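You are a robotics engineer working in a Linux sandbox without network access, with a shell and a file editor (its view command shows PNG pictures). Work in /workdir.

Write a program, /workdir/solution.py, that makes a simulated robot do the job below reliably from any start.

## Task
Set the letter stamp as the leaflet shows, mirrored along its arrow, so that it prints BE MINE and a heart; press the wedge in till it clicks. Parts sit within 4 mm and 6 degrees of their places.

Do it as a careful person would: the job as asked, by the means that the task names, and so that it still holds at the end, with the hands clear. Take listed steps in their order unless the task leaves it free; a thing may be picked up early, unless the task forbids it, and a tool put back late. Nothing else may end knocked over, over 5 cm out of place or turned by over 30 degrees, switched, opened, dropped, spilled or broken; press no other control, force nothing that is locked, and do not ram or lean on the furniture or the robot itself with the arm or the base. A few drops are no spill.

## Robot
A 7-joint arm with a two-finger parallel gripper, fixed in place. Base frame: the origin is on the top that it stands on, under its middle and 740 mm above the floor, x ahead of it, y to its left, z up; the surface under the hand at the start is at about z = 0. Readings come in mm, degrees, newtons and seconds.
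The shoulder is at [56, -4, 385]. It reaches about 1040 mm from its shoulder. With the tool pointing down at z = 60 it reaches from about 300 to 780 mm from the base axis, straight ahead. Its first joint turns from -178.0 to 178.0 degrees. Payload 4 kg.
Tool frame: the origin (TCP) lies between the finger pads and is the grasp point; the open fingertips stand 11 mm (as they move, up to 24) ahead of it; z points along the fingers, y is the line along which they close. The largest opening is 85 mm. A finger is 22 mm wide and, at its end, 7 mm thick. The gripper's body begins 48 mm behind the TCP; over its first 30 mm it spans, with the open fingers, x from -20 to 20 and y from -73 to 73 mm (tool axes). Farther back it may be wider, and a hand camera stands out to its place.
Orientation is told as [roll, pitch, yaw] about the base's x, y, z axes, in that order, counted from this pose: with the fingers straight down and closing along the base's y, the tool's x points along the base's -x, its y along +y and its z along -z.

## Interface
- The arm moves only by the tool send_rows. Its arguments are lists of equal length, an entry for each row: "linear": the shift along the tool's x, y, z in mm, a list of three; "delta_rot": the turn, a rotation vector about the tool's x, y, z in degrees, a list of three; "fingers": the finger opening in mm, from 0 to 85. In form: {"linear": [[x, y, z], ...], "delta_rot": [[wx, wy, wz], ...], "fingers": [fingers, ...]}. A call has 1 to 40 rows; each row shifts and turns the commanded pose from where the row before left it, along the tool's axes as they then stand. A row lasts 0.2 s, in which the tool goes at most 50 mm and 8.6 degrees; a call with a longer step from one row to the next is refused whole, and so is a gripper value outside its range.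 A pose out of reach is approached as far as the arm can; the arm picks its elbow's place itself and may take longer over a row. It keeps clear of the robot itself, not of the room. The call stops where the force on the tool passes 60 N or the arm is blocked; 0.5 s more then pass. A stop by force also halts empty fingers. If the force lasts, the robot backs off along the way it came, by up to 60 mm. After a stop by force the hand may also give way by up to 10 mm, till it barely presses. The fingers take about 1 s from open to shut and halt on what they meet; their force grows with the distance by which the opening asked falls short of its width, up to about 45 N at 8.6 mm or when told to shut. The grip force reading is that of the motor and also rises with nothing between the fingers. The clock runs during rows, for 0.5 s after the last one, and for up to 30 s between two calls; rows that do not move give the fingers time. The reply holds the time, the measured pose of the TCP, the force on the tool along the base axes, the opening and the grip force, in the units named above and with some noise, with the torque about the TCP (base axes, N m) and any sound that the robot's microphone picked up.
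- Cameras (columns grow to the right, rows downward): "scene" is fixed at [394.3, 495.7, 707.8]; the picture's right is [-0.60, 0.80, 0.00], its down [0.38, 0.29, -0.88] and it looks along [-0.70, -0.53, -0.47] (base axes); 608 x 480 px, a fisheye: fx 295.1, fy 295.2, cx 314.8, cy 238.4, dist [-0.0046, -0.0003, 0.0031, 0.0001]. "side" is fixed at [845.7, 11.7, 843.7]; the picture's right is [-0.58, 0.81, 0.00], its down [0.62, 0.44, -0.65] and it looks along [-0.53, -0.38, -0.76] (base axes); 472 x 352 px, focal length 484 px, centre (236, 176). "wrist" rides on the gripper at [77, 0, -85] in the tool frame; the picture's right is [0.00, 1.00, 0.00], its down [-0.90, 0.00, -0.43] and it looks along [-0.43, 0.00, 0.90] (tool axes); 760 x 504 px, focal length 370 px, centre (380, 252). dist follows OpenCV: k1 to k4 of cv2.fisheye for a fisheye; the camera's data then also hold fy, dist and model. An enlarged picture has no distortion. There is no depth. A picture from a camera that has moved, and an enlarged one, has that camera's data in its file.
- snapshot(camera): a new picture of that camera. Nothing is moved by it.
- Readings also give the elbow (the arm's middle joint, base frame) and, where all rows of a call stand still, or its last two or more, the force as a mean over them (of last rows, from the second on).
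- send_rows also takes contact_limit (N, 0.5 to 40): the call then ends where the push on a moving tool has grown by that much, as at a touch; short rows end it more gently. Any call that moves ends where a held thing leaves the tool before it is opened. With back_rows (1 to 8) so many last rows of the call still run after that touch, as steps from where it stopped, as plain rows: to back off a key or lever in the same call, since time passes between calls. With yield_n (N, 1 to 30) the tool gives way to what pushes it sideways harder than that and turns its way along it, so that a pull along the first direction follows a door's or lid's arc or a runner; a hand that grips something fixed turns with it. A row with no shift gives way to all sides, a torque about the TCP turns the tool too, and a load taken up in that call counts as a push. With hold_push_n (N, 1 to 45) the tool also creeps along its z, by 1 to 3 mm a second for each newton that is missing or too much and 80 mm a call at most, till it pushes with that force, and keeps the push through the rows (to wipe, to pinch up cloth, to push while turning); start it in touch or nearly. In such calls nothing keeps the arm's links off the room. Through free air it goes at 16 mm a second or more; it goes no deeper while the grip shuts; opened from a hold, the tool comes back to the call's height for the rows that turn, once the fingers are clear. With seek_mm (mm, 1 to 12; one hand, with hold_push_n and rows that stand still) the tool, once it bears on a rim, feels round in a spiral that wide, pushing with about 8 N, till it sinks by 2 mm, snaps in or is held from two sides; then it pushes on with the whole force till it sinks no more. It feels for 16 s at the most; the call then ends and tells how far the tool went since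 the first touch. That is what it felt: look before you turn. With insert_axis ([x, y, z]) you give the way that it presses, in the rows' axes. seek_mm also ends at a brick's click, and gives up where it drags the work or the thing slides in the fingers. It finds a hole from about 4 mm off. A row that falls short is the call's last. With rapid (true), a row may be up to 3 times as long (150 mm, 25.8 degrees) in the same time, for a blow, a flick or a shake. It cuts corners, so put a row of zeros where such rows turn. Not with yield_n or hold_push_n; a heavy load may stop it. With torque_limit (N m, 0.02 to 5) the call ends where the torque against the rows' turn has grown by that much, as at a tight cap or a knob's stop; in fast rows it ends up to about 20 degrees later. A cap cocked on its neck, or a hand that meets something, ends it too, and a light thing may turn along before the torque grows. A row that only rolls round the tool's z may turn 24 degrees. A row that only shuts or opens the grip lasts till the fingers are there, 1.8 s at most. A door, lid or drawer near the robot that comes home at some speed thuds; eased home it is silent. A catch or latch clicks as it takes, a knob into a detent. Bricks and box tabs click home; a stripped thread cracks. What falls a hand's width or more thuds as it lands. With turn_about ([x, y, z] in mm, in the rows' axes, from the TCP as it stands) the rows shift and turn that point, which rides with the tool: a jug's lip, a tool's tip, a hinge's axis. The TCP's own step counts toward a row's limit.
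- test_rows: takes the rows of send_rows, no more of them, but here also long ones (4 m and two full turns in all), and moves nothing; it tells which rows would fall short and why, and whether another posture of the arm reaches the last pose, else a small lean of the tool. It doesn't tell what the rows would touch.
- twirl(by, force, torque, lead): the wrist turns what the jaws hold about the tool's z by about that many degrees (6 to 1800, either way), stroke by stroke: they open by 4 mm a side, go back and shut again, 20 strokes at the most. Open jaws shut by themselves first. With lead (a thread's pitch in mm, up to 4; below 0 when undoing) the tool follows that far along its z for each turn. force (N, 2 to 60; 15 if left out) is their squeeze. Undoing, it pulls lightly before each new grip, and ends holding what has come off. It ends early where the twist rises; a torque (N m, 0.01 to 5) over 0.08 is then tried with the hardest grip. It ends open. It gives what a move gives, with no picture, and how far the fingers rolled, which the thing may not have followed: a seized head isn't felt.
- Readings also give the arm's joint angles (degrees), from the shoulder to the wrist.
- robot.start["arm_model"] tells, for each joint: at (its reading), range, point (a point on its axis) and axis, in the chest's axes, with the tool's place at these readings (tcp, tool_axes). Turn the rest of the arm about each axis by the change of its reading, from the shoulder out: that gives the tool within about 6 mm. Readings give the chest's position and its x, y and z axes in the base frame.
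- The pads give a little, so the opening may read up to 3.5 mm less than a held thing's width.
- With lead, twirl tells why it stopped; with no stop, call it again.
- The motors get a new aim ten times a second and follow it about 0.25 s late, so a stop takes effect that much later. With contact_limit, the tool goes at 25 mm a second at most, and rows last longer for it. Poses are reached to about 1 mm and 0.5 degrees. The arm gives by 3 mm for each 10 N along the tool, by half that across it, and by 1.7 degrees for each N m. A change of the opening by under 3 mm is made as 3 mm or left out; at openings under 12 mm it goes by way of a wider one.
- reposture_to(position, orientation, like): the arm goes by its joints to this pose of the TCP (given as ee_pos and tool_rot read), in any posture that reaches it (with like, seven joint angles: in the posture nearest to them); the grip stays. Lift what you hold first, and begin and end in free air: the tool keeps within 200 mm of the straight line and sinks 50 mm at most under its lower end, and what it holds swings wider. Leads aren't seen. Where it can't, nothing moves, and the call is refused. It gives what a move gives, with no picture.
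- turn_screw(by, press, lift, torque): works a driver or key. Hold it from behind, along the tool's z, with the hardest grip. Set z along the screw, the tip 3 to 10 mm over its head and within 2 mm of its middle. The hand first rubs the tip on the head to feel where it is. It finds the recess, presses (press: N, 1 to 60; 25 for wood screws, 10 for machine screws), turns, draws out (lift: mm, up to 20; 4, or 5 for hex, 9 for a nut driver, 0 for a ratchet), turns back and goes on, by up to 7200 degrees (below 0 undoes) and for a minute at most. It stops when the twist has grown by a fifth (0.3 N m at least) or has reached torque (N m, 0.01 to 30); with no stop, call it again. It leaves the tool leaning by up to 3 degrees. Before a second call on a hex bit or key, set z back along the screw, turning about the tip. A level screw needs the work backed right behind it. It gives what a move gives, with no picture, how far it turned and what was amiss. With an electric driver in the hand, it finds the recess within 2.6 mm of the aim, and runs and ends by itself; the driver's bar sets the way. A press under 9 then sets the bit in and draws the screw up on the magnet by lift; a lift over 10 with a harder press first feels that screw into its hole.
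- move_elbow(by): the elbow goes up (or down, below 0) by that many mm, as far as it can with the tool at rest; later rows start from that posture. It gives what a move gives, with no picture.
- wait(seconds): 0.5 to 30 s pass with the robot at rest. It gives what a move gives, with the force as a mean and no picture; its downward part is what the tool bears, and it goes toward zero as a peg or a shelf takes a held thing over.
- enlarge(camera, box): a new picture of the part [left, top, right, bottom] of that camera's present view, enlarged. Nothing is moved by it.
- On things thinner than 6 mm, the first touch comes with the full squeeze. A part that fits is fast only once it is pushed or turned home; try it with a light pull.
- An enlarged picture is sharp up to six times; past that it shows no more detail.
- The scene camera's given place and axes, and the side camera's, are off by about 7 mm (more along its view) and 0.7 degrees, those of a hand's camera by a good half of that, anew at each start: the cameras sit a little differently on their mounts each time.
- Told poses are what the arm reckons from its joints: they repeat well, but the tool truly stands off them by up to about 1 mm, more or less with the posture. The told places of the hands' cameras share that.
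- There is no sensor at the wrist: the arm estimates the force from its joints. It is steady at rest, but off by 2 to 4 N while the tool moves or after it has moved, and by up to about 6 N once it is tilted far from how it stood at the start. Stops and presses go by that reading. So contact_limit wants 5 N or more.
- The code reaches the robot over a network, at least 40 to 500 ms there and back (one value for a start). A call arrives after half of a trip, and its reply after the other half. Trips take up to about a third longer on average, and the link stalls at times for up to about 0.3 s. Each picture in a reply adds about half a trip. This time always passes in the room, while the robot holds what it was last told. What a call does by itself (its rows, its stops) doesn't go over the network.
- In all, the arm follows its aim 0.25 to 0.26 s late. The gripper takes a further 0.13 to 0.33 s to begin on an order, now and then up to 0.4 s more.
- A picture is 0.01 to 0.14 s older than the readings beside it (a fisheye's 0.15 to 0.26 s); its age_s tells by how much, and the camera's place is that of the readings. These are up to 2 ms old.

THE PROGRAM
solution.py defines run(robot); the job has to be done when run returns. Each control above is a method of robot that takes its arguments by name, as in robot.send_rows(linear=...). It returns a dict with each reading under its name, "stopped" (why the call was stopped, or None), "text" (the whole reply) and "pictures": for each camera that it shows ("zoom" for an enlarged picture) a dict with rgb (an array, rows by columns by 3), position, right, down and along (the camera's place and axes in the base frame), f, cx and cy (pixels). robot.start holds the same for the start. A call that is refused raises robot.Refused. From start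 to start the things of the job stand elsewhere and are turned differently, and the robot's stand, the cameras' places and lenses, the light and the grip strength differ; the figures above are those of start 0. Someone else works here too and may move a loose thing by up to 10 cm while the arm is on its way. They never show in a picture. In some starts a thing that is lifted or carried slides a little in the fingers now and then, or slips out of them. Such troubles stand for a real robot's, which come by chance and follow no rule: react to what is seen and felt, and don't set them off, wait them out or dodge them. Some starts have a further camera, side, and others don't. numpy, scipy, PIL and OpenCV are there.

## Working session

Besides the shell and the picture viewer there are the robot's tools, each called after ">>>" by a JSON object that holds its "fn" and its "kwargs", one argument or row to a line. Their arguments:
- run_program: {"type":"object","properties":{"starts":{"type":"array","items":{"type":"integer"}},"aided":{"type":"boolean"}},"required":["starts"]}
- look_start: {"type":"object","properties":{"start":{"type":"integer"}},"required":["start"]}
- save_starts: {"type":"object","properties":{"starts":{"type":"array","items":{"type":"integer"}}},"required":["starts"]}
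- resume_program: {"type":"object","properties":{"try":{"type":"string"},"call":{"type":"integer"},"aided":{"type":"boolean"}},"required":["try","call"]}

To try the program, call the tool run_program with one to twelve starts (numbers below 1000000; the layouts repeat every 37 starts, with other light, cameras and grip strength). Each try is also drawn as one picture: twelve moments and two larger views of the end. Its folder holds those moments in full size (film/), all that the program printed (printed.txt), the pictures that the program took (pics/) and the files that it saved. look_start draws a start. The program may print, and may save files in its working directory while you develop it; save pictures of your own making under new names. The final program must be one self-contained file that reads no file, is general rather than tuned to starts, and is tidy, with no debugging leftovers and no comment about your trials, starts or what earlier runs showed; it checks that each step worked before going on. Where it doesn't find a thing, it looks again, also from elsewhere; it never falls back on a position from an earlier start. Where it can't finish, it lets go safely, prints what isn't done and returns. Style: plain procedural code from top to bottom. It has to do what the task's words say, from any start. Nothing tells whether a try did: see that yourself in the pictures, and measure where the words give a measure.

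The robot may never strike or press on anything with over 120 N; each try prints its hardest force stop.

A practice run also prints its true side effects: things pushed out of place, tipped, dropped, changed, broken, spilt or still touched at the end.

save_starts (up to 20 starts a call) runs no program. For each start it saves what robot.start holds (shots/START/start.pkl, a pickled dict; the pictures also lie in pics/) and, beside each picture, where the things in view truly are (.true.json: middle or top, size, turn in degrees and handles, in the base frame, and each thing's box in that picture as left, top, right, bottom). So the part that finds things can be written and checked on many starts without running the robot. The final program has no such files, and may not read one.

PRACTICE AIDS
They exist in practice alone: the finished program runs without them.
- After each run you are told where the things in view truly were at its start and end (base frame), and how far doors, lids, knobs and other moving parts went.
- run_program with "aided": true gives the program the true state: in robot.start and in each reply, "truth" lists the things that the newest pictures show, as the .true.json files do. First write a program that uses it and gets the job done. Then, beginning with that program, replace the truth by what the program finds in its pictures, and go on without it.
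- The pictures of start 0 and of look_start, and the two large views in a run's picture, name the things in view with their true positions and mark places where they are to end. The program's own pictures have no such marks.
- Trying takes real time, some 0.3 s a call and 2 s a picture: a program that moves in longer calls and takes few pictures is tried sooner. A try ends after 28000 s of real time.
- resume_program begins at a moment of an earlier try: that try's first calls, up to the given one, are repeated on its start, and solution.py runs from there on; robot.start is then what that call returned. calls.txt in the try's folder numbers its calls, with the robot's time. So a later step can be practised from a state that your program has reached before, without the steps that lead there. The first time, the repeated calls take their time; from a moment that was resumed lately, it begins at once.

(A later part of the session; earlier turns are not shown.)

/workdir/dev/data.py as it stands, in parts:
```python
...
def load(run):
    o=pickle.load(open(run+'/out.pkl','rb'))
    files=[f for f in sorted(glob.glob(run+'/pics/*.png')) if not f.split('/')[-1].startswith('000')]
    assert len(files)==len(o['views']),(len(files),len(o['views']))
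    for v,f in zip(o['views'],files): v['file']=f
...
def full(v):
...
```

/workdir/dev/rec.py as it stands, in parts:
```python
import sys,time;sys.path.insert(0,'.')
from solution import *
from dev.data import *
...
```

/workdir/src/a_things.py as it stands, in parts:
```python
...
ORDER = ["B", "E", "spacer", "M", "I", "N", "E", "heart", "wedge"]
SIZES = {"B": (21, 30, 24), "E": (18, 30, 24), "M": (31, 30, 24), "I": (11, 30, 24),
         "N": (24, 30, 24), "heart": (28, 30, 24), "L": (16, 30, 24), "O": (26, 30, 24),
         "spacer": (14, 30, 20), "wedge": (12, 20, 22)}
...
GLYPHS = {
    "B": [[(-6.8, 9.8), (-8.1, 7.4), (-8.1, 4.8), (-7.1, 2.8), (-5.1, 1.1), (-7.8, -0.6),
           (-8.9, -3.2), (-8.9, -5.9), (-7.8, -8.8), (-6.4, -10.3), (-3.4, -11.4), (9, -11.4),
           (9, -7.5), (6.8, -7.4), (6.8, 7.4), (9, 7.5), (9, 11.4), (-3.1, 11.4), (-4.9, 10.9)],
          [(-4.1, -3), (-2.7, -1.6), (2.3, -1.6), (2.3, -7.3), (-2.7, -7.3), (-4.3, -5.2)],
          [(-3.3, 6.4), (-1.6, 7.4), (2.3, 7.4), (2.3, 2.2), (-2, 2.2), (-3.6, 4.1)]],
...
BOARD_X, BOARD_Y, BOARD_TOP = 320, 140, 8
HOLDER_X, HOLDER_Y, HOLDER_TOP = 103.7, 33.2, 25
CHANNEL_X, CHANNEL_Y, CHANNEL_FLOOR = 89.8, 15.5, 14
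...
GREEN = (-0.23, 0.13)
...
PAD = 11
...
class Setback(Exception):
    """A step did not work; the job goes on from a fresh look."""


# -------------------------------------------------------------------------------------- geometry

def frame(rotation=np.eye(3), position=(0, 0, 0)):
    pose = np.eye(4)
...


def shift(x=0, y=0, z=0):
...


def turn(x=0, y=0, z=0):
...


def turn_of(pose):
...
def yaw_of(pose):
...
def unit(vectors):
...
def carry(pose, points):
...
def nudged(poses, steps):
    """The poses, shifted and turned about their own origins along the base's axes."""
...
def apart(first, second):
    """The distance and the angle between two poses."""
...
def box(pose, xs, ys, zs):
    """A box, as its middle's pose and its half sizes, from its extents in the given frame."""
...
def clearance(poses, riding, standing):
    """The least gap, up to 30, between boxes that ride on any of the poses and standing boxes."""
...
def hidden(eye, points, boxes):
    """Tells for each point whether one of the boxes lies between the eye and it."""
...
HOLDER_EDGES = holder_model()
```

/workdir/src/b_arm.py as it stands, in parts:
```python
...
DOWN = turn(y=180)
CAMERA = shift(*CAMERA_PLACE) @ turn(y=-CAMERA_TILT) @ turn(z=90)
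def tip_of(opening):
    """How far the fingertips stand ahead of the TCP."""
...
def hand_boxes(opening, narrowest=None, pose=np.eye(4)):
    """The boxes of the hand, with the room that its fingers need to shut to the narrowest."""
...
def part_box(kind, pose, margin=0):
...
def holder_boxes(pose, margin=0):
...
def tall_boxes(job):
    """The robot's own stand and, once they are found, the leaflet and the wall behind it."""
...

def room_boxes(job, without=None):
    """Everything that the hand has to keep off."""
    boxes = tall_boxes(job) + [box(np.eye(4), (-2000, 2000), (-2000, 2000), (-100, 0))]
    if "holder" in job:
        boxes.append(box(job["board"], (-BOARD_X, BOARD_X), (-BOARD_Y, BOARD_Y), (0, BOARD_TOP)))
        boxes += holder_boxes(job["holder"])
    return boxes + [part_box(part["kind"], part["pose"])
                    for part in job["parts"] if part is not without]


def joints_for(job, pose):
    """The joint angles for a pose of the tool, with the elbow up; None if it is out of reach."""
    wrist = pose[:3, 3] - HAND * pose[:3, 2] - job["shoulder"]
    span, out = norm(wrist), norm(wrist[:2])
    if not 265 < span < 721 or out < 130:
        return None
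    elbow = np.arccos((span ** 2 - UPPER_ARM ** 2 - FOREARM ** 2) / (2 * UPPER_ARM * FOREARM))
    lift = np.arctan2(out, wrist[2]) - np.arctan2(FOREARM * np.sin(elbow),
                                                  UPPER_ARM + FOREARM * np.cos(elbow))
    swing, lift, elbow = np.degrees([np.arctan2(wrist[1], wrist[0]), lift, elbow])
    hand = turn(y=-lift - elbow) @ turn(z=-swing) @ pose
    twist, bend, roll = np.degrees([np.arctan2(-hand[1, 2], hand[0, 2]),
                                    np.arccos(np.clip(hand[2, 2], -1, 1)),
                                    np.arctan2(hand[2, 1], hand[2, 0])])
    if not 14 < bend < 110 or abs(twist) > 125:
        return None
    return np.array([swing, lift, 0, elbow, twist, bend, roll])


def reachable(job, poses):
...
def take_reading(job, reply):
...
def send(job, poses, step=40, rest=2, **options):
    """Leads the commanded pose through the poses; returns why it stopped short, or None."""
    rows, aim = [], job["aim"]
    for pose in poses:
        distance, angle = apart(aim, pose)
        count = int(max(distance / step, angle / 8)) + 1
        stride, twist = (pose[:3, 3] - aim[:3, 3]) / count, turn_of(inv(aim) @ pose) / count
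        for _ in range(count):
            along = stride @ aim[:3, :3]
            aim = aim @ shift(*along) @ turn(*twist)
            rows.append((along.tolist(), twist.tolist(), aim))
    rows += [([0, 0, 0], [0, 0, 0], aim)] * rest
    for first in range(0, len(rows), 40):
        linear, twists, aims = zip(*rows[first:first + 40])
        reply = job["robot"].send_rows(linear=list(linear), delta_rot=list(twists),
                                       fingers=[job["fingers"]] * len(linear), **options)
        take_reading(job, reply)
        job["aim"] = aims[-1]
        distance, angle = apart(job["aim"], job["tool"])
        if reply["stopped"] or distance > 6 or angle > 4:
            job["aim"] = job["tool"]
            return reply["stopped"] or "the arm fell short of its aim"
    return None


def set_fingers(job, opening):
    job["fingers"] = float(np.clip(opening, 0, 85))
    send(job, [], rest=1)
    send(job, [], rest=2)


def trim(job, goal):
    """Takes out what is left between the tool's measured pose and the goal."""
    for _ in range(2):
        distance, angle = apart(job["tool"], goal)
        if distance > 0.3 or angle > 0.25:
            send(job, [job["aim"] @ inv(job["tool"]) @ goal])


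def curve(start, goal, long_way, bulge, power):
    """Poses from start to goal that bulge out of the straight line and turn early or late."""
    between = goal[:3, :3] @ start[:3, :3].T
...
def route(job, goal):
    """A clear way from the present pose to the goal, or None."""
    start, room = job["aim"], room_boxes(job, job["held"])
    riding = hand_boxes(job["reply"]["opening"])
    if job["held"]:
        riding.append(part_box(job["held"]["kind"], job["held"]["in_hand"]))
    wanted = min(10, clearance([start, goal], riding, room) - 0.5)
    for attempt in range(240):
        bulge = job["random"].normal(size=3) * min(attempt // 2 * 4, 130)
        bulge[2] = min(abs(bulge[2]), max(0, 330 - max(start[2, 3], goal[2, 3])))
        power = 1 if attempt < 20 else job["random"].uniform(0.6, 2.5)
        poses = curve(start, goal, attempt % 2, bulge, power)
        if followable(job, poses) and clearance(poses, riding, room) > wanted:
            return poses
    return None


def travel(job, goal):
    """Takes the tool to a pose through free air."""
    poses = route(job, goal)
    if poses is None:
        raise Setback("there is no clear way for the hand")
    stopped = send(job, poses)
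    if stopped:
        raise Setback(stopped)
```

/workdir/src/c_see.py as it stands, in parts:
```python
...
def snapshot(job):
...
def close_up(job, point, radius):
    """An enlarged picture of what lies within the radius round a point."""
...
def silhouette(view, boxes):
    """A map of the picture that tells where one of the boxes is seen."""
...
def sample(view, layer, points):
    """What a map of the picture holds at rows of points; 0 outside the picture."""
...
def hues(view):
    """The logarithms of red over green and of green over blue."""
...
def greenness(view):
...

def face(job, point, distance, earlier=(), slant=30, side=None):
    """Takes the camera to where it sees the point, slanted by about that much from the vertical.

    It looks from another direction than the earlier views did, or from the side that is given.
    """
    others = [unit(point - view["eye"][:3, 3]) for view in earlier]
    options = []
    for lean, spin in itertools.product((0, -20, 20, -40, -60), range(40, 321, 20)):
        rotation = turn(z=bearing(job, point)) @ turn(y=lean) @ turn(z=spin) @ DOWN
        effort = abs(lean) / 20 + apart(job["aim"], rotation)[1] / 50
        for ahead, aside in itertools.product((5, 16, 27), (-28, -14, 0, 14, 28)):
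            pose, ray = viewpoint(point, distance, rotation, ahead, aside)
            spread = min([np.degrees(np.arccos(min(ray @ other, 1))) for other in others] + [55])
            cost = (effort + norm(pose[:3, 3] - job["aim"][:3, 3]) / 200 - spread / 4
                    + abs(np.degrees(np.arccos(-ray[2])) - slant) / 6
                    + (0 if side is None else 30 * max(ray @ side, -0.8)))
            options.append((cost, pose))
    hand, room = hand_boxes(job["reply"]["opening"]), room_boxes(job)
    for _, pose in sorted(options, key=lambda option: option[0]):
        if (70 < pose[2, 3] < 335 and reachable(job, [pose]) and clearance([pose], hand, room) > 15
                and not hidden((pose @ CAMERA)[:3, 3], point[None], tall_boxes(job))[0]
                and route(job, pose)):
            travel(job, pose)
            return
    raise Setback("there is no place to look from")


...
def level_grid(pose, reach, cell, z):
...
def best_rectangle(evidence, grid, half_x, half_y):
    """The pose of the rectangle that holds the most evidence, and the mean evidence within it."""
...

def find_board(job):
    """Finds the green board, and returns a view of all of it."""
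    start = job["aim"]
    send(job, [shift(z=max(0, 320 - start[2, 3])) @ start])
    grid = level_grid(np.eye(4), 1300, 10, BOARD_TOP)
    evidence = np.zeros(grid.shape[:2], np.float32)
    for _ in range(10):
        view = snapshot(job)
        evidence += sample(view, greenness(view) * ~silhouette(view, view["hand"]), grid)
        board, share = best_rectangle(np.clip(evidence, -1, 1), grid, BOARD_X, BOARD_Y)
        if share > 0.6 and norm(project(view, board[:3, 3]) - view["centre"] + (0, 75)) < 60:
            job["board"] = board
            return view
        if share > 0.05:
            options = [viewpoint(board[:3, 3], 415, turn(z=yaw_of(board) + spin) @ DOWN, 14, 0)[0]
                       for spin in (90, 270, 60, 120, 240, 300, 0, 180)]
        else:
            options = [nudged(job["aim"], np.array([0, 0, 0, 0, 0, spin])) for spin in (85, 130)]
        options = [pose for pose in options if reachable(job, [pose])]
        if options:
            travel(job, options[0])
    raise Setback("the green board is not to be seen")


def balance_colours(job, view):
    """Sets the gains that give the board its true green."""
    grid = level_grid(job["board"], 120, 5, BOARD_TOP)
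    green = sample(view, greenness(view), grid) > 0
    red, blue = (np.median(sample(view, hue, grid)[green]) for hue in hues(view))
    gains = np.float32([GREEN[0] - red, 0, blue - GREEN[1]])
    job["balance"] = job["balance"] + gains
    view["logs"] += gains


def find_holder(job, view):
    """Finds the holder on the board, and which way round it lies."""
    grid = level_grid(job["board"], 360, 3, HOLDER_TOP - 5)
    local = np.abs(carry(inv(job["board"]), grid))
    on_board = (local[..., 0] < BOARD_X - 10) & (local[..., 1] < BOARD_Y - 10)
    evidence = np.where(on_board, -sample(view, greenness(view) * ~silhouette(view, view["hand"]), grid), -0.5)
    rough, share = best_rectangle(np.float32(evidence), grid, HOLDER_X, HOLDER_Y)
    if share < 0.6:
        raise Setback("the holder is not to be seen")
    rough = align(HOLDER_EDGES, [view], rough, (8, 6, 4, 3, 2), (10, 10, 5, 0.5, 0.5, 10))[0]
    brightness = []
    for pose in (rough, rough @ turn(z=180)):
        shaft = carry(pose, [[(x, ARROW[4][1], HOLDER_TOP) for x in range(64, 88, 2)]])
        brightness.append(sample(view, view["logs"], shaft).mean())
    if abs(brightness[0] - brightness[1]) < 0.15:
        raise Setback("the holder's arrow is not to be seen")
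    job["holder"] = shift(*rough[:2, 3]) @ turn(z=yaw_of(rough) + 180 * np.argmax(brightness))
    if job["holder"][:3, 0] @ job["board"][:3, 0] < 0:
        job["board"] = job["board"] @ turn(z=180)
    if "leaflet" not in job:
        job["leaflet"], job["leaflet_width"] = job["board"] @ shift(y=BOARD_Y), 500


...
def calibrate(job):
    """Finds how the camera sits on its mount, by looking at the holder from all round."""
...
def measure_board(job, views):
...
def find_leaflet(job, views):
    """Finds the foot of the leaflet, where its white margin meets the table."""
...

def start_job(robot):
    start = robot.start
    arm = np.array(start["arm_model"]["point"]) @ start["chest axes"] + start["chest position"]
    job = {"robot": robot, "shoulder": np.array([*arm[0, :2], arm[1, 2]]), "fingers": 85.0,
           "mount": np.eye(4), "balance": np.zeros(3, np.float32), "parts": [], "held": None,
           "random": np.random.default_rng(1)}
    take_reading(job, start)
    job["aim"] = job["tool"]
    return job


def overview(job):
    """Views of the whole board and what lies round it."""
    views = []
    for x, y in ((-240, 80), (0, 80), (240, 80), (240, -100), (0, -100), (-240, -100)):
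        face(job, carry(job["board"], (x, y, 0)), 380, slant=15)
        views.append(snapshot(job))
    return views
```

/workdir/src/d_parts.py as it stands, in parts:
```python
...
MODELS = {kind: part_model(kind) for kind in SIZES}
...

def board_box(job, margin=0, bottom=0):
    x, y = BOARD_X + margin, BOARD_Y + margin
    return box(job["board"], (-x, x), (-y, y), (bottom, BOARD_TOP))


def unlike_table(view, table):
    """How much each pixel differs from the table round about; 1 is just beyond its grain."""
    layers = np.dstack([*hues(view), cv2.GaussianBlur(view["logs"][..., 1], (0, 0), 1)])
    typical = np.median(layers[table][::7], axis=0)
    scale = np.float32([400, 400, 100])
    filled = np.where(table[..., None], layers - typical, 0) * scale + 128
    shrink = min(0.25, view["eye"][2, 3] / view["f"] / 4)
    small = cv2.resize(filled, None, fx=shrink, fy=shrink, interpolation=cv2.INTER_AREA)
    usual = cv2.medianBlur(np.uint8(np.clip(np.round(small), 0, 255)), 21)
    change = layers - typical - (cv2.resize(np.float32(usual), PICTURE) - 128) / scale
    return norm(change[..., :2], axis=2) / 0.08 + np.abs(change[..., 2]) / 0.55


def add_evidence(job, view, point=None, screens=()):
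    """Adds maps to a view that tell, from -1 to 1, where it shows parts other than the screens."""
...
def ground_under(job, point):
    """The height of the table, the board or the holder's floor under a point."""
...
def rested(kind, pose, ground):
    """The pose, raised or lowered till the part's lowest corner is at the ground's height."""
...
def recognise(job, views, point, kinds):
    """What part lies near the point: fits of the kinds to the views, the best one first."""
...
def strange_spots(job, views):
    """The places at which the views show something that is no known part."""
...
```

```bash
cd /workdir && python3 - <<'E'
p='src/c_see.py';s=open(p).read()
a=s.index('def find_board');b=s.index('def find_holder')
s=s[:a]+'''def balance_colours(job, view):
    """Sets the camera's gains so that the board has its own green."""
    red, yellow = hues(view)
    green = (red < -0.09) & (view["logs"][..., 1] > 4) & ~silhouette(view, view["hand"])
    if green.mean() > 0.03:
        gains = np.float32([GREEN[0] - np.median(red[green]), 0, np.median(yellow[green]) - GREEN[1]])
        job["balance"] = job["balance"] + gains
        view["logs"] += gains


def find_board(job):
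    """Finds the green board from high up, and returns a view of all of it."""
    send(job, [shift(z=max(0, 320 - job["aim"][2, 3])) @ job["aim"]])
    grid = level_grid(np.eye(4), 1300, 10, BOARD_TOP)
    evidence = np.zeros(grid.shape[:2], np.float32)
    for look in range(12):
        view = snapshot(job)
        balance_colours(job, view)
        evidence = 0.8 * evidence + sample(view, greenness(view) * ~silhouette(view, view["hand"]), grid)
        board, share = best_rectangle(np.clip(evidence, -1, 1), grid, BOARD_X, BOARD_Y)
        if look and share > 0.55 and in_view(job, job["tool"], patch(board, 130, 80)).all():
            job["board"] = board
            return view
        if share > 0.05:
            face(job, board[:3, 3], 415, slant=12, area=patch(board, 260, 120))
        else:
            turned = [nudged(job["aim"], np.array([0, 0, 0, 0, 0, spin])) for spin in (85, 150)]
            travel(job, turned[0] if reachable(job, turned[:1]) else turned[1])
    raise Setback("the green board is not to be seen")


'''+s[b:]
s=s.replace('''def face(job, point, distance, earlier=(), slant=30, side=None):
    """Takes the camera to where it sees the point, slanted by about that much from the vertical.

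    It looks from another direction than the earlier views did, or from the side that is given.
    """''','''def patch(pose, half_x, half_y):
    return carry(pose, list(itertools.product((-half_x, 0, half_x), (-half_y, 0, half_y), [0])))


def in_view(job, tool, points):
    """Tells for each point whether the camera sees it above the fingers, with the tool so."""
    rays = carry(inv(tool @ CAMERA @ job["mount"]), points)
    return (np.abs(rays[:, 0]) < 0.95 * rays[:, 2]) & (np.abs(rays[:, 1] + 0.23 * rays[:, 2]) < 0.41 * rays[:, 2])


def face(job, point, distance, earlier=(), slant=30, side=None, area=None):
    """Takes the camera to where it sees the point, slanted by about that much from the vertical.

    As far as it can, it looks from another direction than the earlier views did, from the given
    side, and so that the points of the area are in view too.
    """''')
s=s.replace('''                    + abs(np.degrees(np.arccos(-ray[2])) - slant) / 6
                    + (0 if side is None else 30 * max(ray @ side, -0.8)))
''','''                    + abs(np.degrees(np.arccos(-ray[2])) - slant) / 6)
            if side is not None:
                cost += 30 * max(ray @ side, -0.8)
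            if area is not None:
                cost -= 3 * in_view(job, pose, area).sum()
''')
s=s.replace("70 < pose[2, 3] < 335","70 < pose[2, 3] < 340")
a=s.index('def start_job')
s=s[:a]+'''def overview(job):
    """Views of the whole board and of what lies round it."""
    views = []
    for x, y in ((-260, 120), (0, 120), (260, 120), (260, -110), (0, -110), (-260, -110)):
        middle = job["board"] @ shift(x, y)
        face(job, middle[:3, 3], 390, slant=15, area=patch(middle, 170, 115))
        views.append(snapshot(job))
    return views


def find_bearings(job):
    """Finds the board, the holder and the leaflet, and how the camera sits."""
    for name in ("holder", "leaflet"):
        job.pop(name, None)
    find_holder(job, find_board(job))
    views = overview(job)
    find_leaflet(job, views)
    calibrate(job)
    for view in views:
        view["eye"] = view["told"] @ job["mount"]
    measure_board(job, views)
    find_leaflet(job, views)
    return views
'''
open(p,'w').write(s)
p='src/b_arm.py';s=open(p).read()
a=s.index('def room_boxes');b=s.index('def joints_for')
s=s[:a]+'''def board_box(job, margin=0, bottom=0):
    x, y = BOARD_X + margin, BOARD_Y + margin
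    return box(job["board"], (-x, x), (-y, y), (bottom, BOARD_TOP))


def room_boxes(job, without=None):
    """Everything that the hand has to keep off; till the holder is found, all that is low."""
    level = 0 if "holder" in job else 270
    boxes = tall_boxes(job) + [box(np.eye(4), (-2000, 2000), (-2000, 2000), (-100, level))]
    if "holder" in job:
        boxes += [board_box(job)] + holder_boxes(job["holder"])
    return boxes + [part_box(part["kind"], part["pose"], 1)
                    for part in job["parts"] if part is not without]


'''+s[b:]
s=s.replace('''        distance, angle = apart(job["aim"], job["tool"])
        if reply["stopped"] or distance > 6 or angle > 4:
            job["aim"] = job["tool"]
            return''','''        distance, angle = apart(job["aim"], job["tool"])
        if reply["stopped"] or distance > 6 or angle > 4:
            job["aim"] = job["tool"]
            check_hold(job)
            return''')
s=s.replace('''            return reply["stopped"] or "the arm fell short of its aim"
    return None
''','''            return reply["stopped"] or "the arm fell short of its aim"
    check_hold(job)
    return None


def check_hold(job):
    """Notices a part that has left the fingers."""
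    part = job["held"]
    if part and job["reply"]["opening"] < part["width"] - 6:
        job["held"] = None
        job["doubts"].append(carry(job["tool"], part["in_hand"][:3, 3]) * (1, 1, 0))
        raise Setback(f"the {part['kind']} slipped out of the fingers")


def glide(job, poses, **options):
    """Like send, where nothing should be met."""
    stopped = send(job, poses, **options)
    if stopped:
        raise Setback(stopped)
''')
s=s.replace('''    stopped = send(job, poses)
    if stopped:
        raise Setback(stopped)
''','''    glide(job, poses)
''').replace('room_boxes(job, job["held"])','room_boxes(job)')
open(p,'w').write(s)
p='src/d_parts.py';s=open(p).read()
a=s.index('def board_box');b=s.index('def unlike_table')
s=s[:a]+s[b:]
s+='''

def levelled(job, kind, pose):
    """The pose, set exactly level if the part lies flat on what is under it."""
    up = pose[:3, np.abs(pose[2, :3]).argmax()]
    up = up * np.sign(up[2])
    flat = nudged(pose, np.r_[0, 0, 0, np.degrees(np.cross(up, (0, 0, 1)))])
    flat = rested(kind, flat, ground_under(job, pose[:3, 3]))
    distance, angle = apart(pose, flat)
    return flat if distance < 1.5 and angle < 2.5 else pose


def forget(job, part):
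    job["parts"] = [other for other in job["parts"] if other is not part]


def screens_for(job, part=None):
    return [part_box(other["kind"], other["pose"]) for other in job["parts"] if other is not part]


def refit(job, part, views, reaches=(3, 2, 1.5, 1, 0.7, 0.6)):
    """Corrects a part's place on its level by the views; tells whether it is still there."""
    views = [dict(view, screens=screens_for(job, part)) for view in views]
    edges, level = MODELS[part["kind"]]["edges"], (4, 4, 0.01, 0.01, 0.01, 8)
    pose, found = max((align(edges, views, part["pose"], some, level) for some in (reaches, reaches[3:])),
                      key=lambda fit: fit[1])
    if found > 0.45:
        part["pose"] = pose
    return found > 0.45


def examine(job, point, kinds=tuple(SIZES)):
    """Looks closely at a place and takes note of the part that lies there, if there is one."""
    views, side = [], None
    job["examined"].append(point)
    for count in range(1, 5):
        face(job, point, 200, views if side is None else (), 30 if side is None else 50, side)
        views.append(close_up(job, point, 42))
        for part in job["parts"]:
            if count == 1 and norm(part["pose"][:2, 3] - point[:2]) < 35 and not refit(job, part, views):
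                forget(job, part)
        add_evidence(job, views[-1], point, screens_for(job))
        around = point + np.array([list(itertools.product(range(-12, 13, 3), repeat=3))])
        if count < 3 and (sample(views[-1], views[-1]["maps"]["any"], around) > 0).mean() < 0.1:
            return
        if count == 1:
            continue
        fits = recognise(job, views, point, kinds)
        if not fits or fits[0]["cover"] < 150:
            return
        best = fits[0]
        point, normal = best["pose"][:3, 3], best["pose"][:3, 2]
        shown = max(unit(view["eye"][:3, 3] - point) @ normal for view in views)
        sure = best["kind"] not in GLYPHS or shown > 0.5
        if sure and best["found"] > 0.55 or side is not None:
            break
        side = None if sure or normal[2] < -0.5 else normal
    if best["found"] > 0.45:
        pose = levelled(job, best["kind"], best["pose"])
        job["parts"].append({"kind": best["kind"], "pose": pose, "sure": sure})


def still_there(job, part, views):
    """Tells whether wide views leave a part where it was; it counts as there if they miss it."""
    middle = part["pose"][:3, 3]
    points = carry(part["pose"], MODELS[part["kind"]]["skin"] * 0.7)[None]
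    evidence = [sample(view, view["maps"]["any"], points).mean() for view in views
                if unit(view["eye"][:3, 3] - middle)[2] > 0.6]
    return sum(evidence) > -0.4 or max(evidence) > 0.2


def take_stock(job, views, near=None):
    """Brings the list of parts up to date with wide views; tells whether the hand has moved."""
    for view in views:
        add_evidence(job, view)
    for part in job["parts"]:
        if not still_there(job, part, views):
            forget(job, part)
    spots, moved = strange_spots(job, views), False
    if near is not None:
        spots = [spot for spot in spots if norm(spot[:2] - near[:2]) < 90]
    while spots:
        spots.sort(key=lambda spot: -norm(spot - job["aim"][:3, 3]))
        spot = spots.pop()
        known = [part_box(part["kind"], part["pose"], 3) for part in job["parts"]]
        if hidden(spot + (0, 0, 100), spot[None] - (0, 0, 15), known)[0]:
            continue
        if all(norm(spot[:2] - point[:2]) > 12 for point in job["examined"]):
            moved = True
            set_fingers(job, 85)
            try:
                examine(job, spot)
            except OutOfSight:
                continue
    return moved


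def look_round(job, point):
    """Takes stock anew round a point."""
    set_fingers(job, 85)
    job["examined"] = [other for other in job["examined"] if norm(other[:2] - point[:2]) > 130]
    face(job, point, 330, slant=15, area=patch(shift(*point), 90, 90))
    take_stock(job, [snapshot(job)])
'''
open(p,'w').write(s)
p='src/a_things.py';s=open(p).read()
s=s.replace('''    """A step did not work; the job goes on from a fresh look."""
''','''    """A step did not work; the job goes on from a fresh look."""


class OutOfSight(Setback):
    """The camera cannot be brought to see a place."""
''')
open(p,'w').write(s)
p='src/c_see.py';s=open(p).read()
s=s.replace('raise Setback("there is no place to look from")','raise OutOfSight("there is no place to look from")')
open(p,'w').write(s)
p='src/b_arm.py';s=open(p).read()
s=s.replace('''    job["fingers"] = float(np.clip(opening, 0, 85))
    send(job, [], rest=1)
    send(job, [], rest=2)''','''    if opening != job["fingers"]:
        job["fingers"] = opening
        send(job, [], rest=1)
        send(job, [], rest=2)''')
open(p,'w').write(s)
E
cat > src/e_handle.py <<'E'


# ------------------------------------------------------------------------------ planning the grips

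APPROACH = 48
CARRY_HEIGHT = 52


def twins(kind):
    """The turns that leave a part looking the same."""
    turns = [turn()]
    if kind in ("I", "spacer", "wedge"):
        turns.append(turn(z=180))
    if kind == "spacer":
        turns += [turn(x=180), turn(y=180)]
    return turns


def turns_to_go(kind, pose):
    """How many quarter turns a part is from standing face up."""
    upward = abs(pose[2, 2]) if kind == "spacer" else pose[2, 2]
    return 0 if upward > 0.7 else 1 if upward > -0.7 else 2


def place_of(job, index):
    """Where a part belongs, with the row pushed up against the holder's start."""
    width, _, height = SIZES[ORDER[index]]
    free = CHANNEL_X - sum(SIZES[kind][0] for kind in ORDER[:index])
    x = (free - CHANNEL_X) / 2 if ORDER[index] == "wedge" else free - width / 2
    return job["holder"] @ shift(x, 0, CHANNEL_FLOOR + height / 2)


def offset_from(place, part):
    """The part's pose as seen from a place, by the twin that suits it best."""
    return min((inv(place) @ part["pose"] @ twin for twin in twins(part["kind"])),
               key=lambda offset: apart(np.eye(4), offset)[1])


def row_of(job):
    """The parts that sit in their places, from the first one on."""
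    row = []
    for index, kind in enumerate(ORDER):
        for part in job["parts"]:
            offset = offset_from(place_of(job, index), part)
            low = offset[2, 3] < (9 if kind == "wedge" else 1.5)
            if (part["kind"] == kind and low and norm(offset[:2, 3]) < 3.6
                    and apart(np.eye(4), offset)[1] < 5):
                row.append(part)
                break
        else:
            break
    return row


def lifted(kind, pose):
    """The shift that raises a part to the height at which it is carried."""
    return shift(z=max(15, rested(kind, pose, CARRY_HEIGHT)[2, 3] - pose[2, 3]))


def opening_for(job, part, pose, grip, width, least=1.2):
    """The opening with which the hand can come to a grip on a part at this pose, or None."""
    tool = pose @ grip
    way = [tool @ shift(z=-back) for back in (0, 12, 30, APPROACH)]
    way.append(lifted(part["kind"], pose) @ tool)
    if not reachable(job, way):
        return None
    room = room_boxes(job, part)
    for opening in (width + 16, width + 10, width + 6):
        if clearance(way, hand_boxes(opening, width - 2), room) > least:
            return opening
    return None


def setting_plan(job, part, pose):
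    """A grip from which the part can go straight into the holder, or None.

    The fingertips end above the rails, and the pads keep back from the part that is set before.
    """
    kind = part["kind"]
    length, width, height = SIZES[kind]
    tip = HOLDER_TOP + 2 - CHANNEL_FLOOR - height / 2
    middle = shift(min(0, length / 2 - PAD - 1), 0, tip + tip_of(width - 1))
    options = []
    for twin, spin in itertools.product(twins(kind), (0, 180)):
        held = middle @ turn(z=spin) @ DOWN
        if (pose @ twin)[2, 2] < 0.7 or not reachable(job, [place_of(job, ORDER.index(kind)) @ held]):
            continue
        opening = opening_for(job, part, pose, twin @ held, width)
        if opening:
            roll = abs(joints_for(job, pose @ twin @ held)[6])
            options.append((roll / 30 - opening, {"grip": twin @ held, "width": width,
                                                  "opening": opening, "stage": None}))
    return min(options, key=lambda option: option[0])[1] if options else None


def loose_grips(kind, pose):
    """Grips across each level axis of a part, with the way it may be put down; best first."""
    axes, top = np.eye(3), np.abs(pose[2, :3]).argmax()
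    up = axes[top] * np.sign(pose[2, top])
    options = []
    for axis, sign, tilt in itertools.product({0, 1, 2} - {top}, (1, -1), range(-60, 61, 15)):
        closing, width = axes[axis] * sign, SIZES[kind][axis]
        along = -carry(turn(*closing * tilt), up)
        hand = frame(np.column_stack([np.cross(closing, along), closing, along]))
        for roll in (0, 90, -90):
            if abs(tilt - roll) > 60:
                continue
            new_up = carry(turn(*closing * roll), up)
            rest = frame(np.array([np.cross(closing, new_up), closing, new_up]))
            for depth, side in itertools.product((6, 3, 0, -3), (0, -2, 2, -5, 5)):
                grip = hand @ shift(side, 0, depth - tip_of(width - 1))
                cost = (10 * turns_to_go(kind, rest) - 0.2 * depth + 0.1 * abs(side)
                        + (tilt / 45) ** 2 + ((tilt - roll) / 45) ** 2 + 0.4 * (axis != 1))
                options.append((cost, grip, width, rest))
    return [option[1:] for option in sorted(options, key=lambda option: option[0])]


def usable_grips(job, part, pose, most):
    """Those loose grips that work here and leave the part within so many turns of face up."""
    kind, floor = part["kind"], [box(np.eye(4), (-500, 500), (-500, 500), (-50, 0))]
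    for grip, width, rest in loose_grips(kind, pose):
        if turns_to_go(kind, rest) > most or not reachable(job, [pose @ grip]):
            continue
        rest = rested(kind, rest, 0)
        if clearance([rest @ grip], hand_boxes(width + 10, width - 2), floor) > 1.4:
            opening = opening_for(job, part, pose, grip, width, 1.4)
            if opening:
                yield {"grip": grip, "width": width, "opening": opening, "rest": rest}


def free_spots(job, part, near):
    """Places on the board with room all round and in easy reach, the handiest first."""
    others = tall_boxes(job) + holder_boxes(job["holder"]) + screens_for(job, part)
    others += [box(shift(*point), *[(-15, 15)] * 3) for point in job["blocked"]]
    options = []
    for x, y in itertools.product(range(-270, 271, 18), range(-95, 96, 19)):
        spot = carry(job["board"], (x, y, BOARD_TOP))
        room = clearance([shift(*spot)], [box(np.eye(4), (-20, 20), (-20, 20), (0, 30))], others)
        reach = norm(spot[:2] - job["shoulder"][:2])
        if room > 12:
            options.append((norm(spot - near) + 0.5 * norm(spot - job["holder"][:3, 3]) - 12 * room
                            + 2 * max(0, abs(reach - 500) - 60), spot))
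    return [spot for _, spot in sorted(options, key=lambda option: option[0])]


def staging_plan(job, part):
    """A grip and a place to put the part down such that it is then nearer to being set, or None."""
    kind = part["kind"]
    spots = free_spots(job, part, part["pose"][:3, 3])
    for plan in itertools.islice(usable_grips(job, part, part["pose"], 2), 12):
        now = yaw_of(part["pose"] @ plan["grip"] @ turn(z=90) @ DOWN)
        then = yaw_of(plan["rest"] @ plan["grip"] @ turn(z=90) @ DOWN)
        turns = turns_to_go(kind, plan["rest"])
        for spot, spin in itertools.product(spots[:24:3], sorted(range(-160, 181, 20), key=abs)):
            stage = shift(*spot) @ turn(z=now - then + spin) @ plan["rest"]
            opening = opening_for(job, part, stage, plan["grip"], plan["width"], 1.3)
            if not opening or opening < plan["width"] + 10:
                continue
            if joints_for(job, stage @ plan["grip"])[5] < 25:
                continue
            if (next(usable_grips(job, part, stage, turns - 1), None) if turns
                    else setting_plan(job, part, stage)):
                return dict(plan, stage=stage)
    return None


# -------------------------------------------------------------------------------------- handling

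def lower(job, goal, limit=8):
    """Goes on to a pose gently, till it is there or meets something; returns how far it is off."""
    send(job, [job["aim"] @ inv(job["tool"]) @ goal], step=4, contact_limit=limit)
    return apart(job["tool"], goal)[0]


def pick_up(job, part, plan):
    """Takes the part by the planned grip, after a last look at it, and lifts it."""
    kind = part["kind"]
    travel(job, part["pose"] @ plan["grip"] @ shift(z=-APPROACH))
    set_fingers(job, plan["opening"])
    if not refit(job, part, [close_up(job, part["pose"][:3, 3], 30)]):
        forget(job, part)
        job["doubts"].append(part["pose"][:3, 3])
        raise Setback(f"the {kind} is no longer where it was")
    if take_stock(job, [snapshot(job)], near=part["pose"][:3, 3]):
        return False
    tool = part["pose"] @ plan["grip"]
    glide(job, [tool @ shift(z=-APPROACH + 8)])
    trim(job, tool @ shift(z=-APPROACH + 8))
    forget(job, part)
    job["doubts"].append(part["pose"][:3, 3])
    job["way_out"] = tool @ shift(z=-APPROACH)
    if lower(job, tool) > 3:
        raise Setback(f"the fingers met something on their way to the {kind}")
    trim(job, tool)
    set_fingers(job, max(0, plan["width"] - 12))
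    if not plan["width"] - 5.5 < job["reply"]["opening"] < plan["width"] + 4:
        raise Setback(f"the fingers did not get hold of the {kind}")
    job["held"] = dict(part, in_hand=inv(plan["grip"]), width=plan["width"])
    job["way_out"] = None
    glide(job, [lifted(kind, part["pose"]) @ job["aim"]], step=15)
    job["doubts"].pop()
    return True


def look_in_hand(job):
    """Measures how the held part sits in the fingers; tells whether it could be made out."""
    part = job["held"]
    view = close_up(job, carry(job["tool"], part["in_hand"][:3, 3]), 30)
    hand = [(inv(job["tool"]) @ pose, half) for pose, half in view["hand"]]
    view = dict(view, eye=inv(job["tool"]) @ view["eye"], hand=hand)
    edges, best = MODELS[part["kind"]]["edges"], (None, 0)
    slides = itertools.product((0, -3, 3, -6, 6), (0, 3, -3, 6), (0, -10, 10, -20, 20, -35, 35))
    for x, z, pitch in sorted(slides, key=lambda slide: norm(slide * np.array([1, 1, 0.3]))):
        guess = nudged(part["in_hand"], np.array([x, 0, z, 0, pitch, 0]))
        fit = align(edges, [view], guess, (2.5, 1.5, 1, 0.7, 0.5), (3, 1, 3, 0.1, 10, 0.2))
        best = max(best, fit, key=lambda entry: entry[1])
        if best[1] > 0.62:
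            break
    if best[1] > 0.45:
        part["in_hand"] = best[0]
    return best[1] > 0.45


def let_go(job):
    """Opens the fingers a little and draws them back; returns the part as it should now lie."""
    part, job["held"] = job["held"], None
    pose = job["tool"] @ part["in_hand"]
    job["way_out"] = job["aim"] @ shift(z=-APPROACH)
    set_fingers(job, part["width"] + 10)
    glide(job, [job["aim"] @ shift(z=-12)], step=6, rest=0)
    glide(job, [job["way_out"]], step=20)
    job["way_out"] = None
    return {"kind": part["kind"], "pose": pose, "sure": part["sure"]}


def put_down(job, stage):
    """Puts the held part down at a pose on the board, and looks at how it lies."""
    part = job["held"]
    kind, tool = part["kind"], stage @ inv(part["in_hand"])
    travel(job, lifted(kind, stage) @ tool)
    if look_in_hand(job):
        square = stage @ inv(part["in_hand"])
        if reachable(job, [square]) and apart(square, tool)[1] < 25:
            tool = square
        tool = rested(kind, tool @ part["in_hand"], BOARD_TOP) @ inv(part["in_hand"])
        glide(job, [lifted(kind, stage) @ tool])
    trim(job, lifted(kind, stage) @ tool)
    if lower(job, shift(z=-0.6) @ tool) > 10:
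        job["blocked"].append(stage[:3, 3])
        glide(job, [lifted(kind, stage) @ tool], step=15)
        raise Setback(f"something lies where the {kind} was to be put down")
    job["doubts"].append(stage[:3, 3])
    sure = let_go(job)["sure"]
    set_fingers(job, 85)
    count = len(job["parts"])
    examine(job, stage[:3, 3] * (1, 1, 0) + (0, 0, 18), [kind] if sure else list(SIZES))
    if len(job["parts"]) > count:
        job["doubts"].pop()


def put_aside(job):
    """Puts the held part down on a free spot, as it hangs in the fingers."""
    part = job["held"]
    pose = job["tool"] @ part["in_hand"]
    up = np.abs(pose[2, :3]).argmax()
    lean = np.degrees(np.cross(pose[:3, up] * np.sign(pose[2, up]), (0, 0, 1)))
    hanging = frame(pose[:3, :3])
    for spot, share, spin in itertools.product(free_spots(job, None, pose[:3, 3]), (1, 0), (0, 60, -60)):
        stage = rested(part["kind"], shift(*spot) @ turn(z=spin) @ turn(*lean * share) @ hanging, BOARD_TOP)
        if opening_for(job, part, stage, inv(part["in_hand"]), part["width"], 0.1):
            put_down(job, stage)
            return
    raise Setback("there is no free spot on the board")


def move_holder(job, pose):
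    """Takes note of a new pose of the holder, and of the parts in it."""
    for part in row_of(job):
        part["pose"] = pose @ inv(job["holder"]) @ part["pose"]
    job["holder"] = pose


def track_holder(job):
    """Corrects the holder's pose by a view from where the hand stands."""
    view = snapshot(job)
    view["screens"] = screens_for(job)
    if job["held"]:
        view["screens"].append(part_box(job["held"]["kind"], job["tool"] @ job["held"]["in_hand"], 3))
    pose, found = align(HOLDER_EDGES, [view], job["holder"], (3, 2, 1.5, 1, 0.8),
                        (1, 1, 0.01, 0.01, 0.01, 1))
    if found < 0.5:
        job["holder_lost"] = True
        raise Setback("the holder is no longer where it was")
    move_holder(job, pose)


def insert(job, index):
    """Lowers the held part into the holder a little short of the row, and slides it up to it."""
    part = job["held"]
    kind, height = part["kind"], CARRY_HEIGHT - CHANNEL_FLOOR
    twin = min(twins(kind), key=lambda twin: apart(part["in_hand"] @ twin, part["upright"])[1])
    part["in_hand"] = part["in_hand"] @ twin
    gap = {"heart": 1.5, "wedge": 0}.get(kind, 2.5)
    travel(job, place_of(job, index) @ shift(-gap, 0, height) @ inv(part["in_hand"]))
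    for _ in range(3):
        track_holder(job)
        seen = look_in_hand(job)
        distance, angle = apart(part["in_hand"], part["upright"])
        if not seen or distance > 5 or angle > 12:
            raise Setback(f"the {kind} has slid in the fingers")
        place = place_of(job, index)
        if index and kind != "wedge":
            place = place @ shift(min(0, offset_from(place_of(job, index - 1), row_of(job)[index - 1])[0, 3]))
        tool = place @ shift(-gap) @ inv(part["in_hand"])
        glide(job, [shift(z=height - 10) @ tool])
        trim(job, shift(z=height - 10) @ tool)
        if kind == "wedge":
            press_held(job, tool)
            break
        if lower(job, tool) < 2.5:
            send(job, [shift(*place[:3, 0] * (gap + 0.8)) @ job["aim"]], step=1, contact_limit=6)
            break
        glide(job, [shift(z=height) @ tool], step=15)
    else:
        raise Setback(f"the {kind} does not go into the holder")
    part = let_go(job)
    part["pose"] = place
    job["doubts"].append(place[:3, 3])
    if not refit(job, part, [close_up(job, place[:3, 3], 30)]):
        raise Setback(f"the {kind} does not sit in its place")
    job["doubts"].pop()
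    job["parts"].append(part)


def press_held(job, tool):
    lower(job, tool, 8)
    print("touch", (inv(tool) @ job["tool"])[:3, 3].round(1), job["reply"]["text"][-300:])
    lower(job, shift(z=-4) @ tool, 30)
    print("press", (inv(tool) @ job["tool"])[:3, 3].round(1), job["reply"]["text"][-600:])


# --------------------------------------------------------------------------------------- the job

def seek(job, kind):
    """A loose part of this kind, or else one whose letter could not be read."""
    for _ in range(3):
        row = row_of(job)
        loose = [part for part in job["parts"] if not any(part is other for other in row)]
        found = [part for part in loose if part["kind"] == kind]
        if kind in GLYPHS:
            found += [part for part in loose if not part["sure"]]
        if found:
            return min(found, key=lambda part: (part["kind"] != kind, not part["sure"],
                                                turns_to_go(kind, part["pose"])))
        job["examined"] = []
        set_fingers(job, 85)
        take_stock(job, overview(job))
    raise Setback(f"the {kind} is not to be found")


def set_next_part(job):
    """Brings the next part of the row one move nearer to its place."""
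    index = len(row_of(job))
    part = seek(job, ORDER[index])
    if len(row_of(job)) != index:
        return
    plan = part["sure"] and setting_plan(job, part, part["pose"]) or staging_plan(job, part)
    if not plan:
        forget(job, part)
        raise Setback(f"there is no way to take hold of the {part['kind']}")
    if not pick_up(job, part, plan):
        return
    if plan["stage"] is None:
        job["held"]["upright"] = min((inv(plan["grip"]) @ twin for twin in twins(part["kind"])),
                                     key=lambda pose: (round(pose[2, 2]), -round(pose[0, 3] * pose[0, 0], 1)))
        insert(job, index)
    else:
        put_down(job, plan["stage"])


def tidy_up(job):
    """After a setback: frees the hand, and looks again at all that is in doubt."""
    if job["way_out"] is not None:
        set_fingers(job, max(job["fingers"], round(job["reply"]["opening"]) + 8))
        way_out, job["way_out"] = job["way_out"], None
        send(job, [way_out], step=10)
    if job["aim"][2, 3] < 75:
        send(job, [shift(z=75 - job["aim"][2, 3]) @ job["aim"]], step=15)
    if job["held"]:
        put_aside(job)
    while job["doubts"]:
        look_round(job, job["doubts"].pop())


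def start_job(robot):
    start = robot.start
    arm = np.array(start["arm_model"]["point"]) @ start["chest axes"] + start["chest position"]
    job = {"robot": robot, "shoulder": np.array([*arm[0, :2], arm[1, 2]]), "fingers": 85,
           "mount": np.eye(4), "balance": np.zeros(3, np.float32), "random": np.random.default_rng(),
           "parts": [], "held": None, "way_out": None, "examined": [], "doubts": [], "blocked": []}
    take_reading(job, start)
    job["aim"] = job["tool"]
    return job


def run(robot):
    job = start_job(robot)
    take_stock(job, find_bearings(job))
    for _ in range(40):
        try:
            tidy_up(job)
            if len(row_of(job)) == len(ORDER):
                break
            set_next_part(job)
        except Setback as setback:
            print("Setback:", setback)
E
cat > src/h_log.py <<'E'


import pickle, time, traceback, functools
LOGF = open('log.txt', 'w'); JOB = {}; VIEWS = []; NCALL = [0]; DEPTH = [0]
np.set_printoptions(precision=1, suppress=True, linewidth=200)
def log(*a):
    print('%6.1f #%d' % (JOB['job']['reply']['time_s'] if JOB else 0, NCALL[0]), ' ' * DEPTH[0], *a, file=LOGF, flush=True)
def P(T):
    H = JOB['job'].get('holder', np.eye(4)); L = inv(H) @ T
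    return '%s y%.1f t%.1f' % (L[:3, 3], yaw_of(L), np.degrees(np.arccos(np.clip(L[2, 2], -1, 1))))
def brief(x):
    if isinstance(x, dict):
        if 'robot' in x or 'logs' in x: return ''
        if 'kind' in x: return '%s@%s%s' % (x['kind'], P(x['pose']), ' f%.2f c%d m%.2f' % (x['found'], x['cover'], x['merit']) if 'merit' in x else '')
        if 'grip' in x: return 'plan w%d o%d stage %s' % (x['width'], x['opening'], x['stage'] is not None and P(x['stage']))
    if isinstance(x, np.ndarray) and x.shape == (4, 4): return P(x)
    if isinstance(x, np.ndarray) and x.shape == (3,): return str(carry(inv(JOB['job'].get('holder', np.eye(4))), x))
    if isinstance(x, (list, tuple)): return '[' + ' | '.join(brief(y) for y in x[:3] if not isinstance(y, str)) + ']'
    return '%.2f' % x if isinstance(x, float) else str(x)
def trace(name, enter=False, after=None):
    f = globals()[name]
    def g(*a, **k):
        if enter: log('>', name, *[brief(x) for x in a]); DEPTH[0] += 1
        try: r = f(*a, **k)
        except Exception as e:
            if enter: log('!', name, e)
            raise
        finally: DEPTH[0] -= enter
        if after: log(name, after(r, *a))
        elif not enter: log(name, brief(r))
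        return r
    globals()[name] = g
for n in 'examine pick_up put_down put_aside insert look_round overview'.split(): trace(n, True)
for n in 'recognise staging_plan strange_spots'.split(): trace(n)
LAST = [0]; _align = align
def align(*a):
    r = _align(*a); LAST[0] = r[1]; return r
trace('refit', after=lambda r, job, part, *a: '%s %s %.2f' % (r, brief(part), LAST[0]))
trace('fit_holder', after=lambda r, *a: '%.2f' % r[1])
trace('lower', after=lambda r, job, *a: '%.1f %s %s' % (r, job['reply']['wrist_force'], job['reply']['stopped']))
_lih = look_in_hand
def look_in_hand(job):
    b = job['held']['in_hand']; r = _lih(job); a = job['held']['in_hand']
    log('in hand', r, a[:3, 3] - b[:3, 3], turn_of(a @ inv(b)), '%.2f' % LAST[0], job['reply']['opening']); return r
_mh = move_holder
def move_holder(job, pose):
    log('holder', P(pose), '%.2f' % LAST[0]); _mh(job, pose)
_mv = make_view
def make_view(job, picture):
    v = _mv(job, picture)
    VIEWS.append({k: x for k, x in v.items() if k != 'logs'} | {'balance': job['balance'].copy(), 'call': NCALL[0], 'tool': job['tool'], 'state': pickle.dumps({k: v for k, v in job.items() if k not in ('robot', 'reply')}), 'reply': {k: v for k, v in job['reply'].items() if k != 'pictures'}})
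    return v
TRUTH = {}
class Spy:
    def __init__(s, r): s.r = r; s.start = r.start; s.Refused = r.Refused
    def __getattr__(s, n):
        def f(**k):
            NCALL[0] += 1; r = getattr(s.r, n)(**k)
            if r.get('stopped'): log('STOP', r['stopped'], r['wrist_force'], r['opening'])
            extra = [l for l in r['text'].split('\n') if any(w in l.lower() for w in ('sound', 'click', 'thud', 'short', 'heard'))]
            if extra: log('TEXT', extra)
            return r
        return f
_sj = start_job
def start_job(robot):
    JOB['job'] = _sj(Spy(robot)); return JOB['job']
_run = run
def run(robot):
    t0 = time.process_time()
    try: _run(robot)
    except Exception: print(traceback.format_exc()[-700:]); log(traceback.format_exc())
    job = JOB['job']; print('row', len(row_of(job)) if 'holder' in job else None, 'cpu', round(time.process_time() - t0))
    pickle.dump({'views': VIEWS, 'job': {k: v for k, v in job.items() if k != 'robot'}}, open('out.pkl', 'wb'))
E
cat > build.sh <<'E'
cd /workdir; cat src/a_things.py src/b_arm.py src/c_see.py src/d_parts.py src/e_handle.py > pure.py
if [ "$1" = pure ]; then cp pure.py solution.py; else cat pure.py src/h_log.py > solution.py; fi
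python3 -c "import pure"
E
sh build.sh; sed -i 's/from solution import/from pure import/' dev/*.py
cat > dev/plans.py <<'E'
import sys,time,pickle;sys.path.insert(0,'.')
from pure import *
from dev.data import *
np.set_printoptions(precision=0,suppress=True,linewidth=200)
import os
for run in sys.argv[1:]:
    o=load(run);job=o['job'];job.update(parts=[],examined=[],doubts=[],blocked=[])
    c=run+'/parts.pkl'
    if not os.path.exists(c):
        tags=[]
        for v in o['views']:
            if isinstance(v['tag'],dict) and v['tag'] not in tags: tags.append(v['tag'])
        ps=[]
        for t in tags:
            V=[full(v) for v in o['views'] if v['tag']==t][:3];p=np.array(t['centre'])
            for v in V: add_evidence(job,v,p)
            F=recognise(job,V,p,[KIND[t['name']]])
            if F and F[0]['found']>.45: ps.append(dict(kind=F[0]['kind'],pose=levelled(job,F[0]['kind'],F[0]['pose']),sure=True))
        pickle.dump(ps,open(c,'wb'))
    job['parts']=pickle.load(open(c,'rb'))
    for p in job['parts']:
        if p['kind'] in 'LO':continue
        out=[];P0=p['pose'];t=time.time()
        for i in range(4):
            if setting_plan(job,p,p['pose']): out.append('set');break
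            pl=staging_plan(job,p)
            if not pl: out.append('FAIL');break
            ti=lambda T:round(np.degrees(np.arccos(min(1,-T[2,2]))))
            out.append('w%d t%d>%d d%.0f'%(pl['width'],ti(p['pose']@pl['grip']),ti(pl['stage']@pl['grip']),inv(pl['grip'])[2,3]-tip_of(pl['width']-1)));p['pose']=pl['stage']
        p['pose']=P0
        if len(out)>1 or out!=['set']:print(run[9:],p['kind'],out,'%.1fs'%(time.time()-t))
E
python3 dev/plans.py runs/011_start{3,4,8,10,23,31}
```

```text
start3 wedge ['w22 t45>45 d3', 'w20 t45>45 d3', 'set'] 1.3s
start3 E ['w30 t45>45 d-0', 'set'] 0.1s
start3 N ['w24 t15>15 d-6', 'set'] 0.1s
start3 B ['FAIL'] 0.4s
start3 spacer ['w30 t15>15 d-6', 'set'] 0.1s
start3 heart ['w30 t30>30 d-6', 'set'] 0.1s
start4 wedge ['w20 t45>45 d3', 'set'] 0.2s
start4 spacer ['w30 t45>45 d3', 'set'] 0.2s
start4 B ['w30 t26>15 d-3', 'set'] 0.1s
start4 N ['w30 t30>30 d-6', 'set'] 0.1s
start8 E ['w30 t15>15 d-6', 'set'] 0.1s
start8 heart ['w30 t30>30 d-6', 'set'] 0.1s
start8 spacer ['w30 t15>15 d-6', 'set'] 0.1s
start8 wedge ['w20 t30>60 d3', 'set'] 0.1s
start8 N ['w30 t45>45 d-3', 'set'] 0.1s
start8 I ['w11 t18>45 d-6', 'set'] 0.1s
start10 B ['w30 t15>15 d-6', 'set'] 0.1s
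start10 wedge ['w20 t30>15 d0', 'w20 t30>60 d3', 'set'] 0.3s
start10 spacer ['w30 t15>15 d-6', 'set'] 0.1s
start10 N ['w30 t45>45 d-6', 'set'] 0.1s
start23 spacer ['w30 t15>15 d-6', 'set'] 0.1s
start23 E ['w30 t15>15 d-6', 'set'] 0.1s
start23 heart ['w30 t15>15 d-6', 'set'] 0.1s
start23 I ['w30 t30>60 d3', 'set'] 0.3s
start23 B ['w21 t24>45 d-6', 'set'] 0.1s
start23 wedge ['w22 t18>15 d0', 'w20 t45>45 d3', 'set'] 0.6s
start31 heart ['w30 t15>15 d-6', 'set'] 0.1s
start31 spacer ['w30 t15>15 d-6', 'set'] 0.1s
start31 E ['w30 t30>30 d-3', 'w30 t45>45 d3', 'set'] 0.3s
start31 B ['FAIL'] 2.0s
start31 wedge ['w20 t45>45 d3', 'set'] 0.1s
start31 N ['w24 t12>30 d-6', 'set'] 0.1s
```

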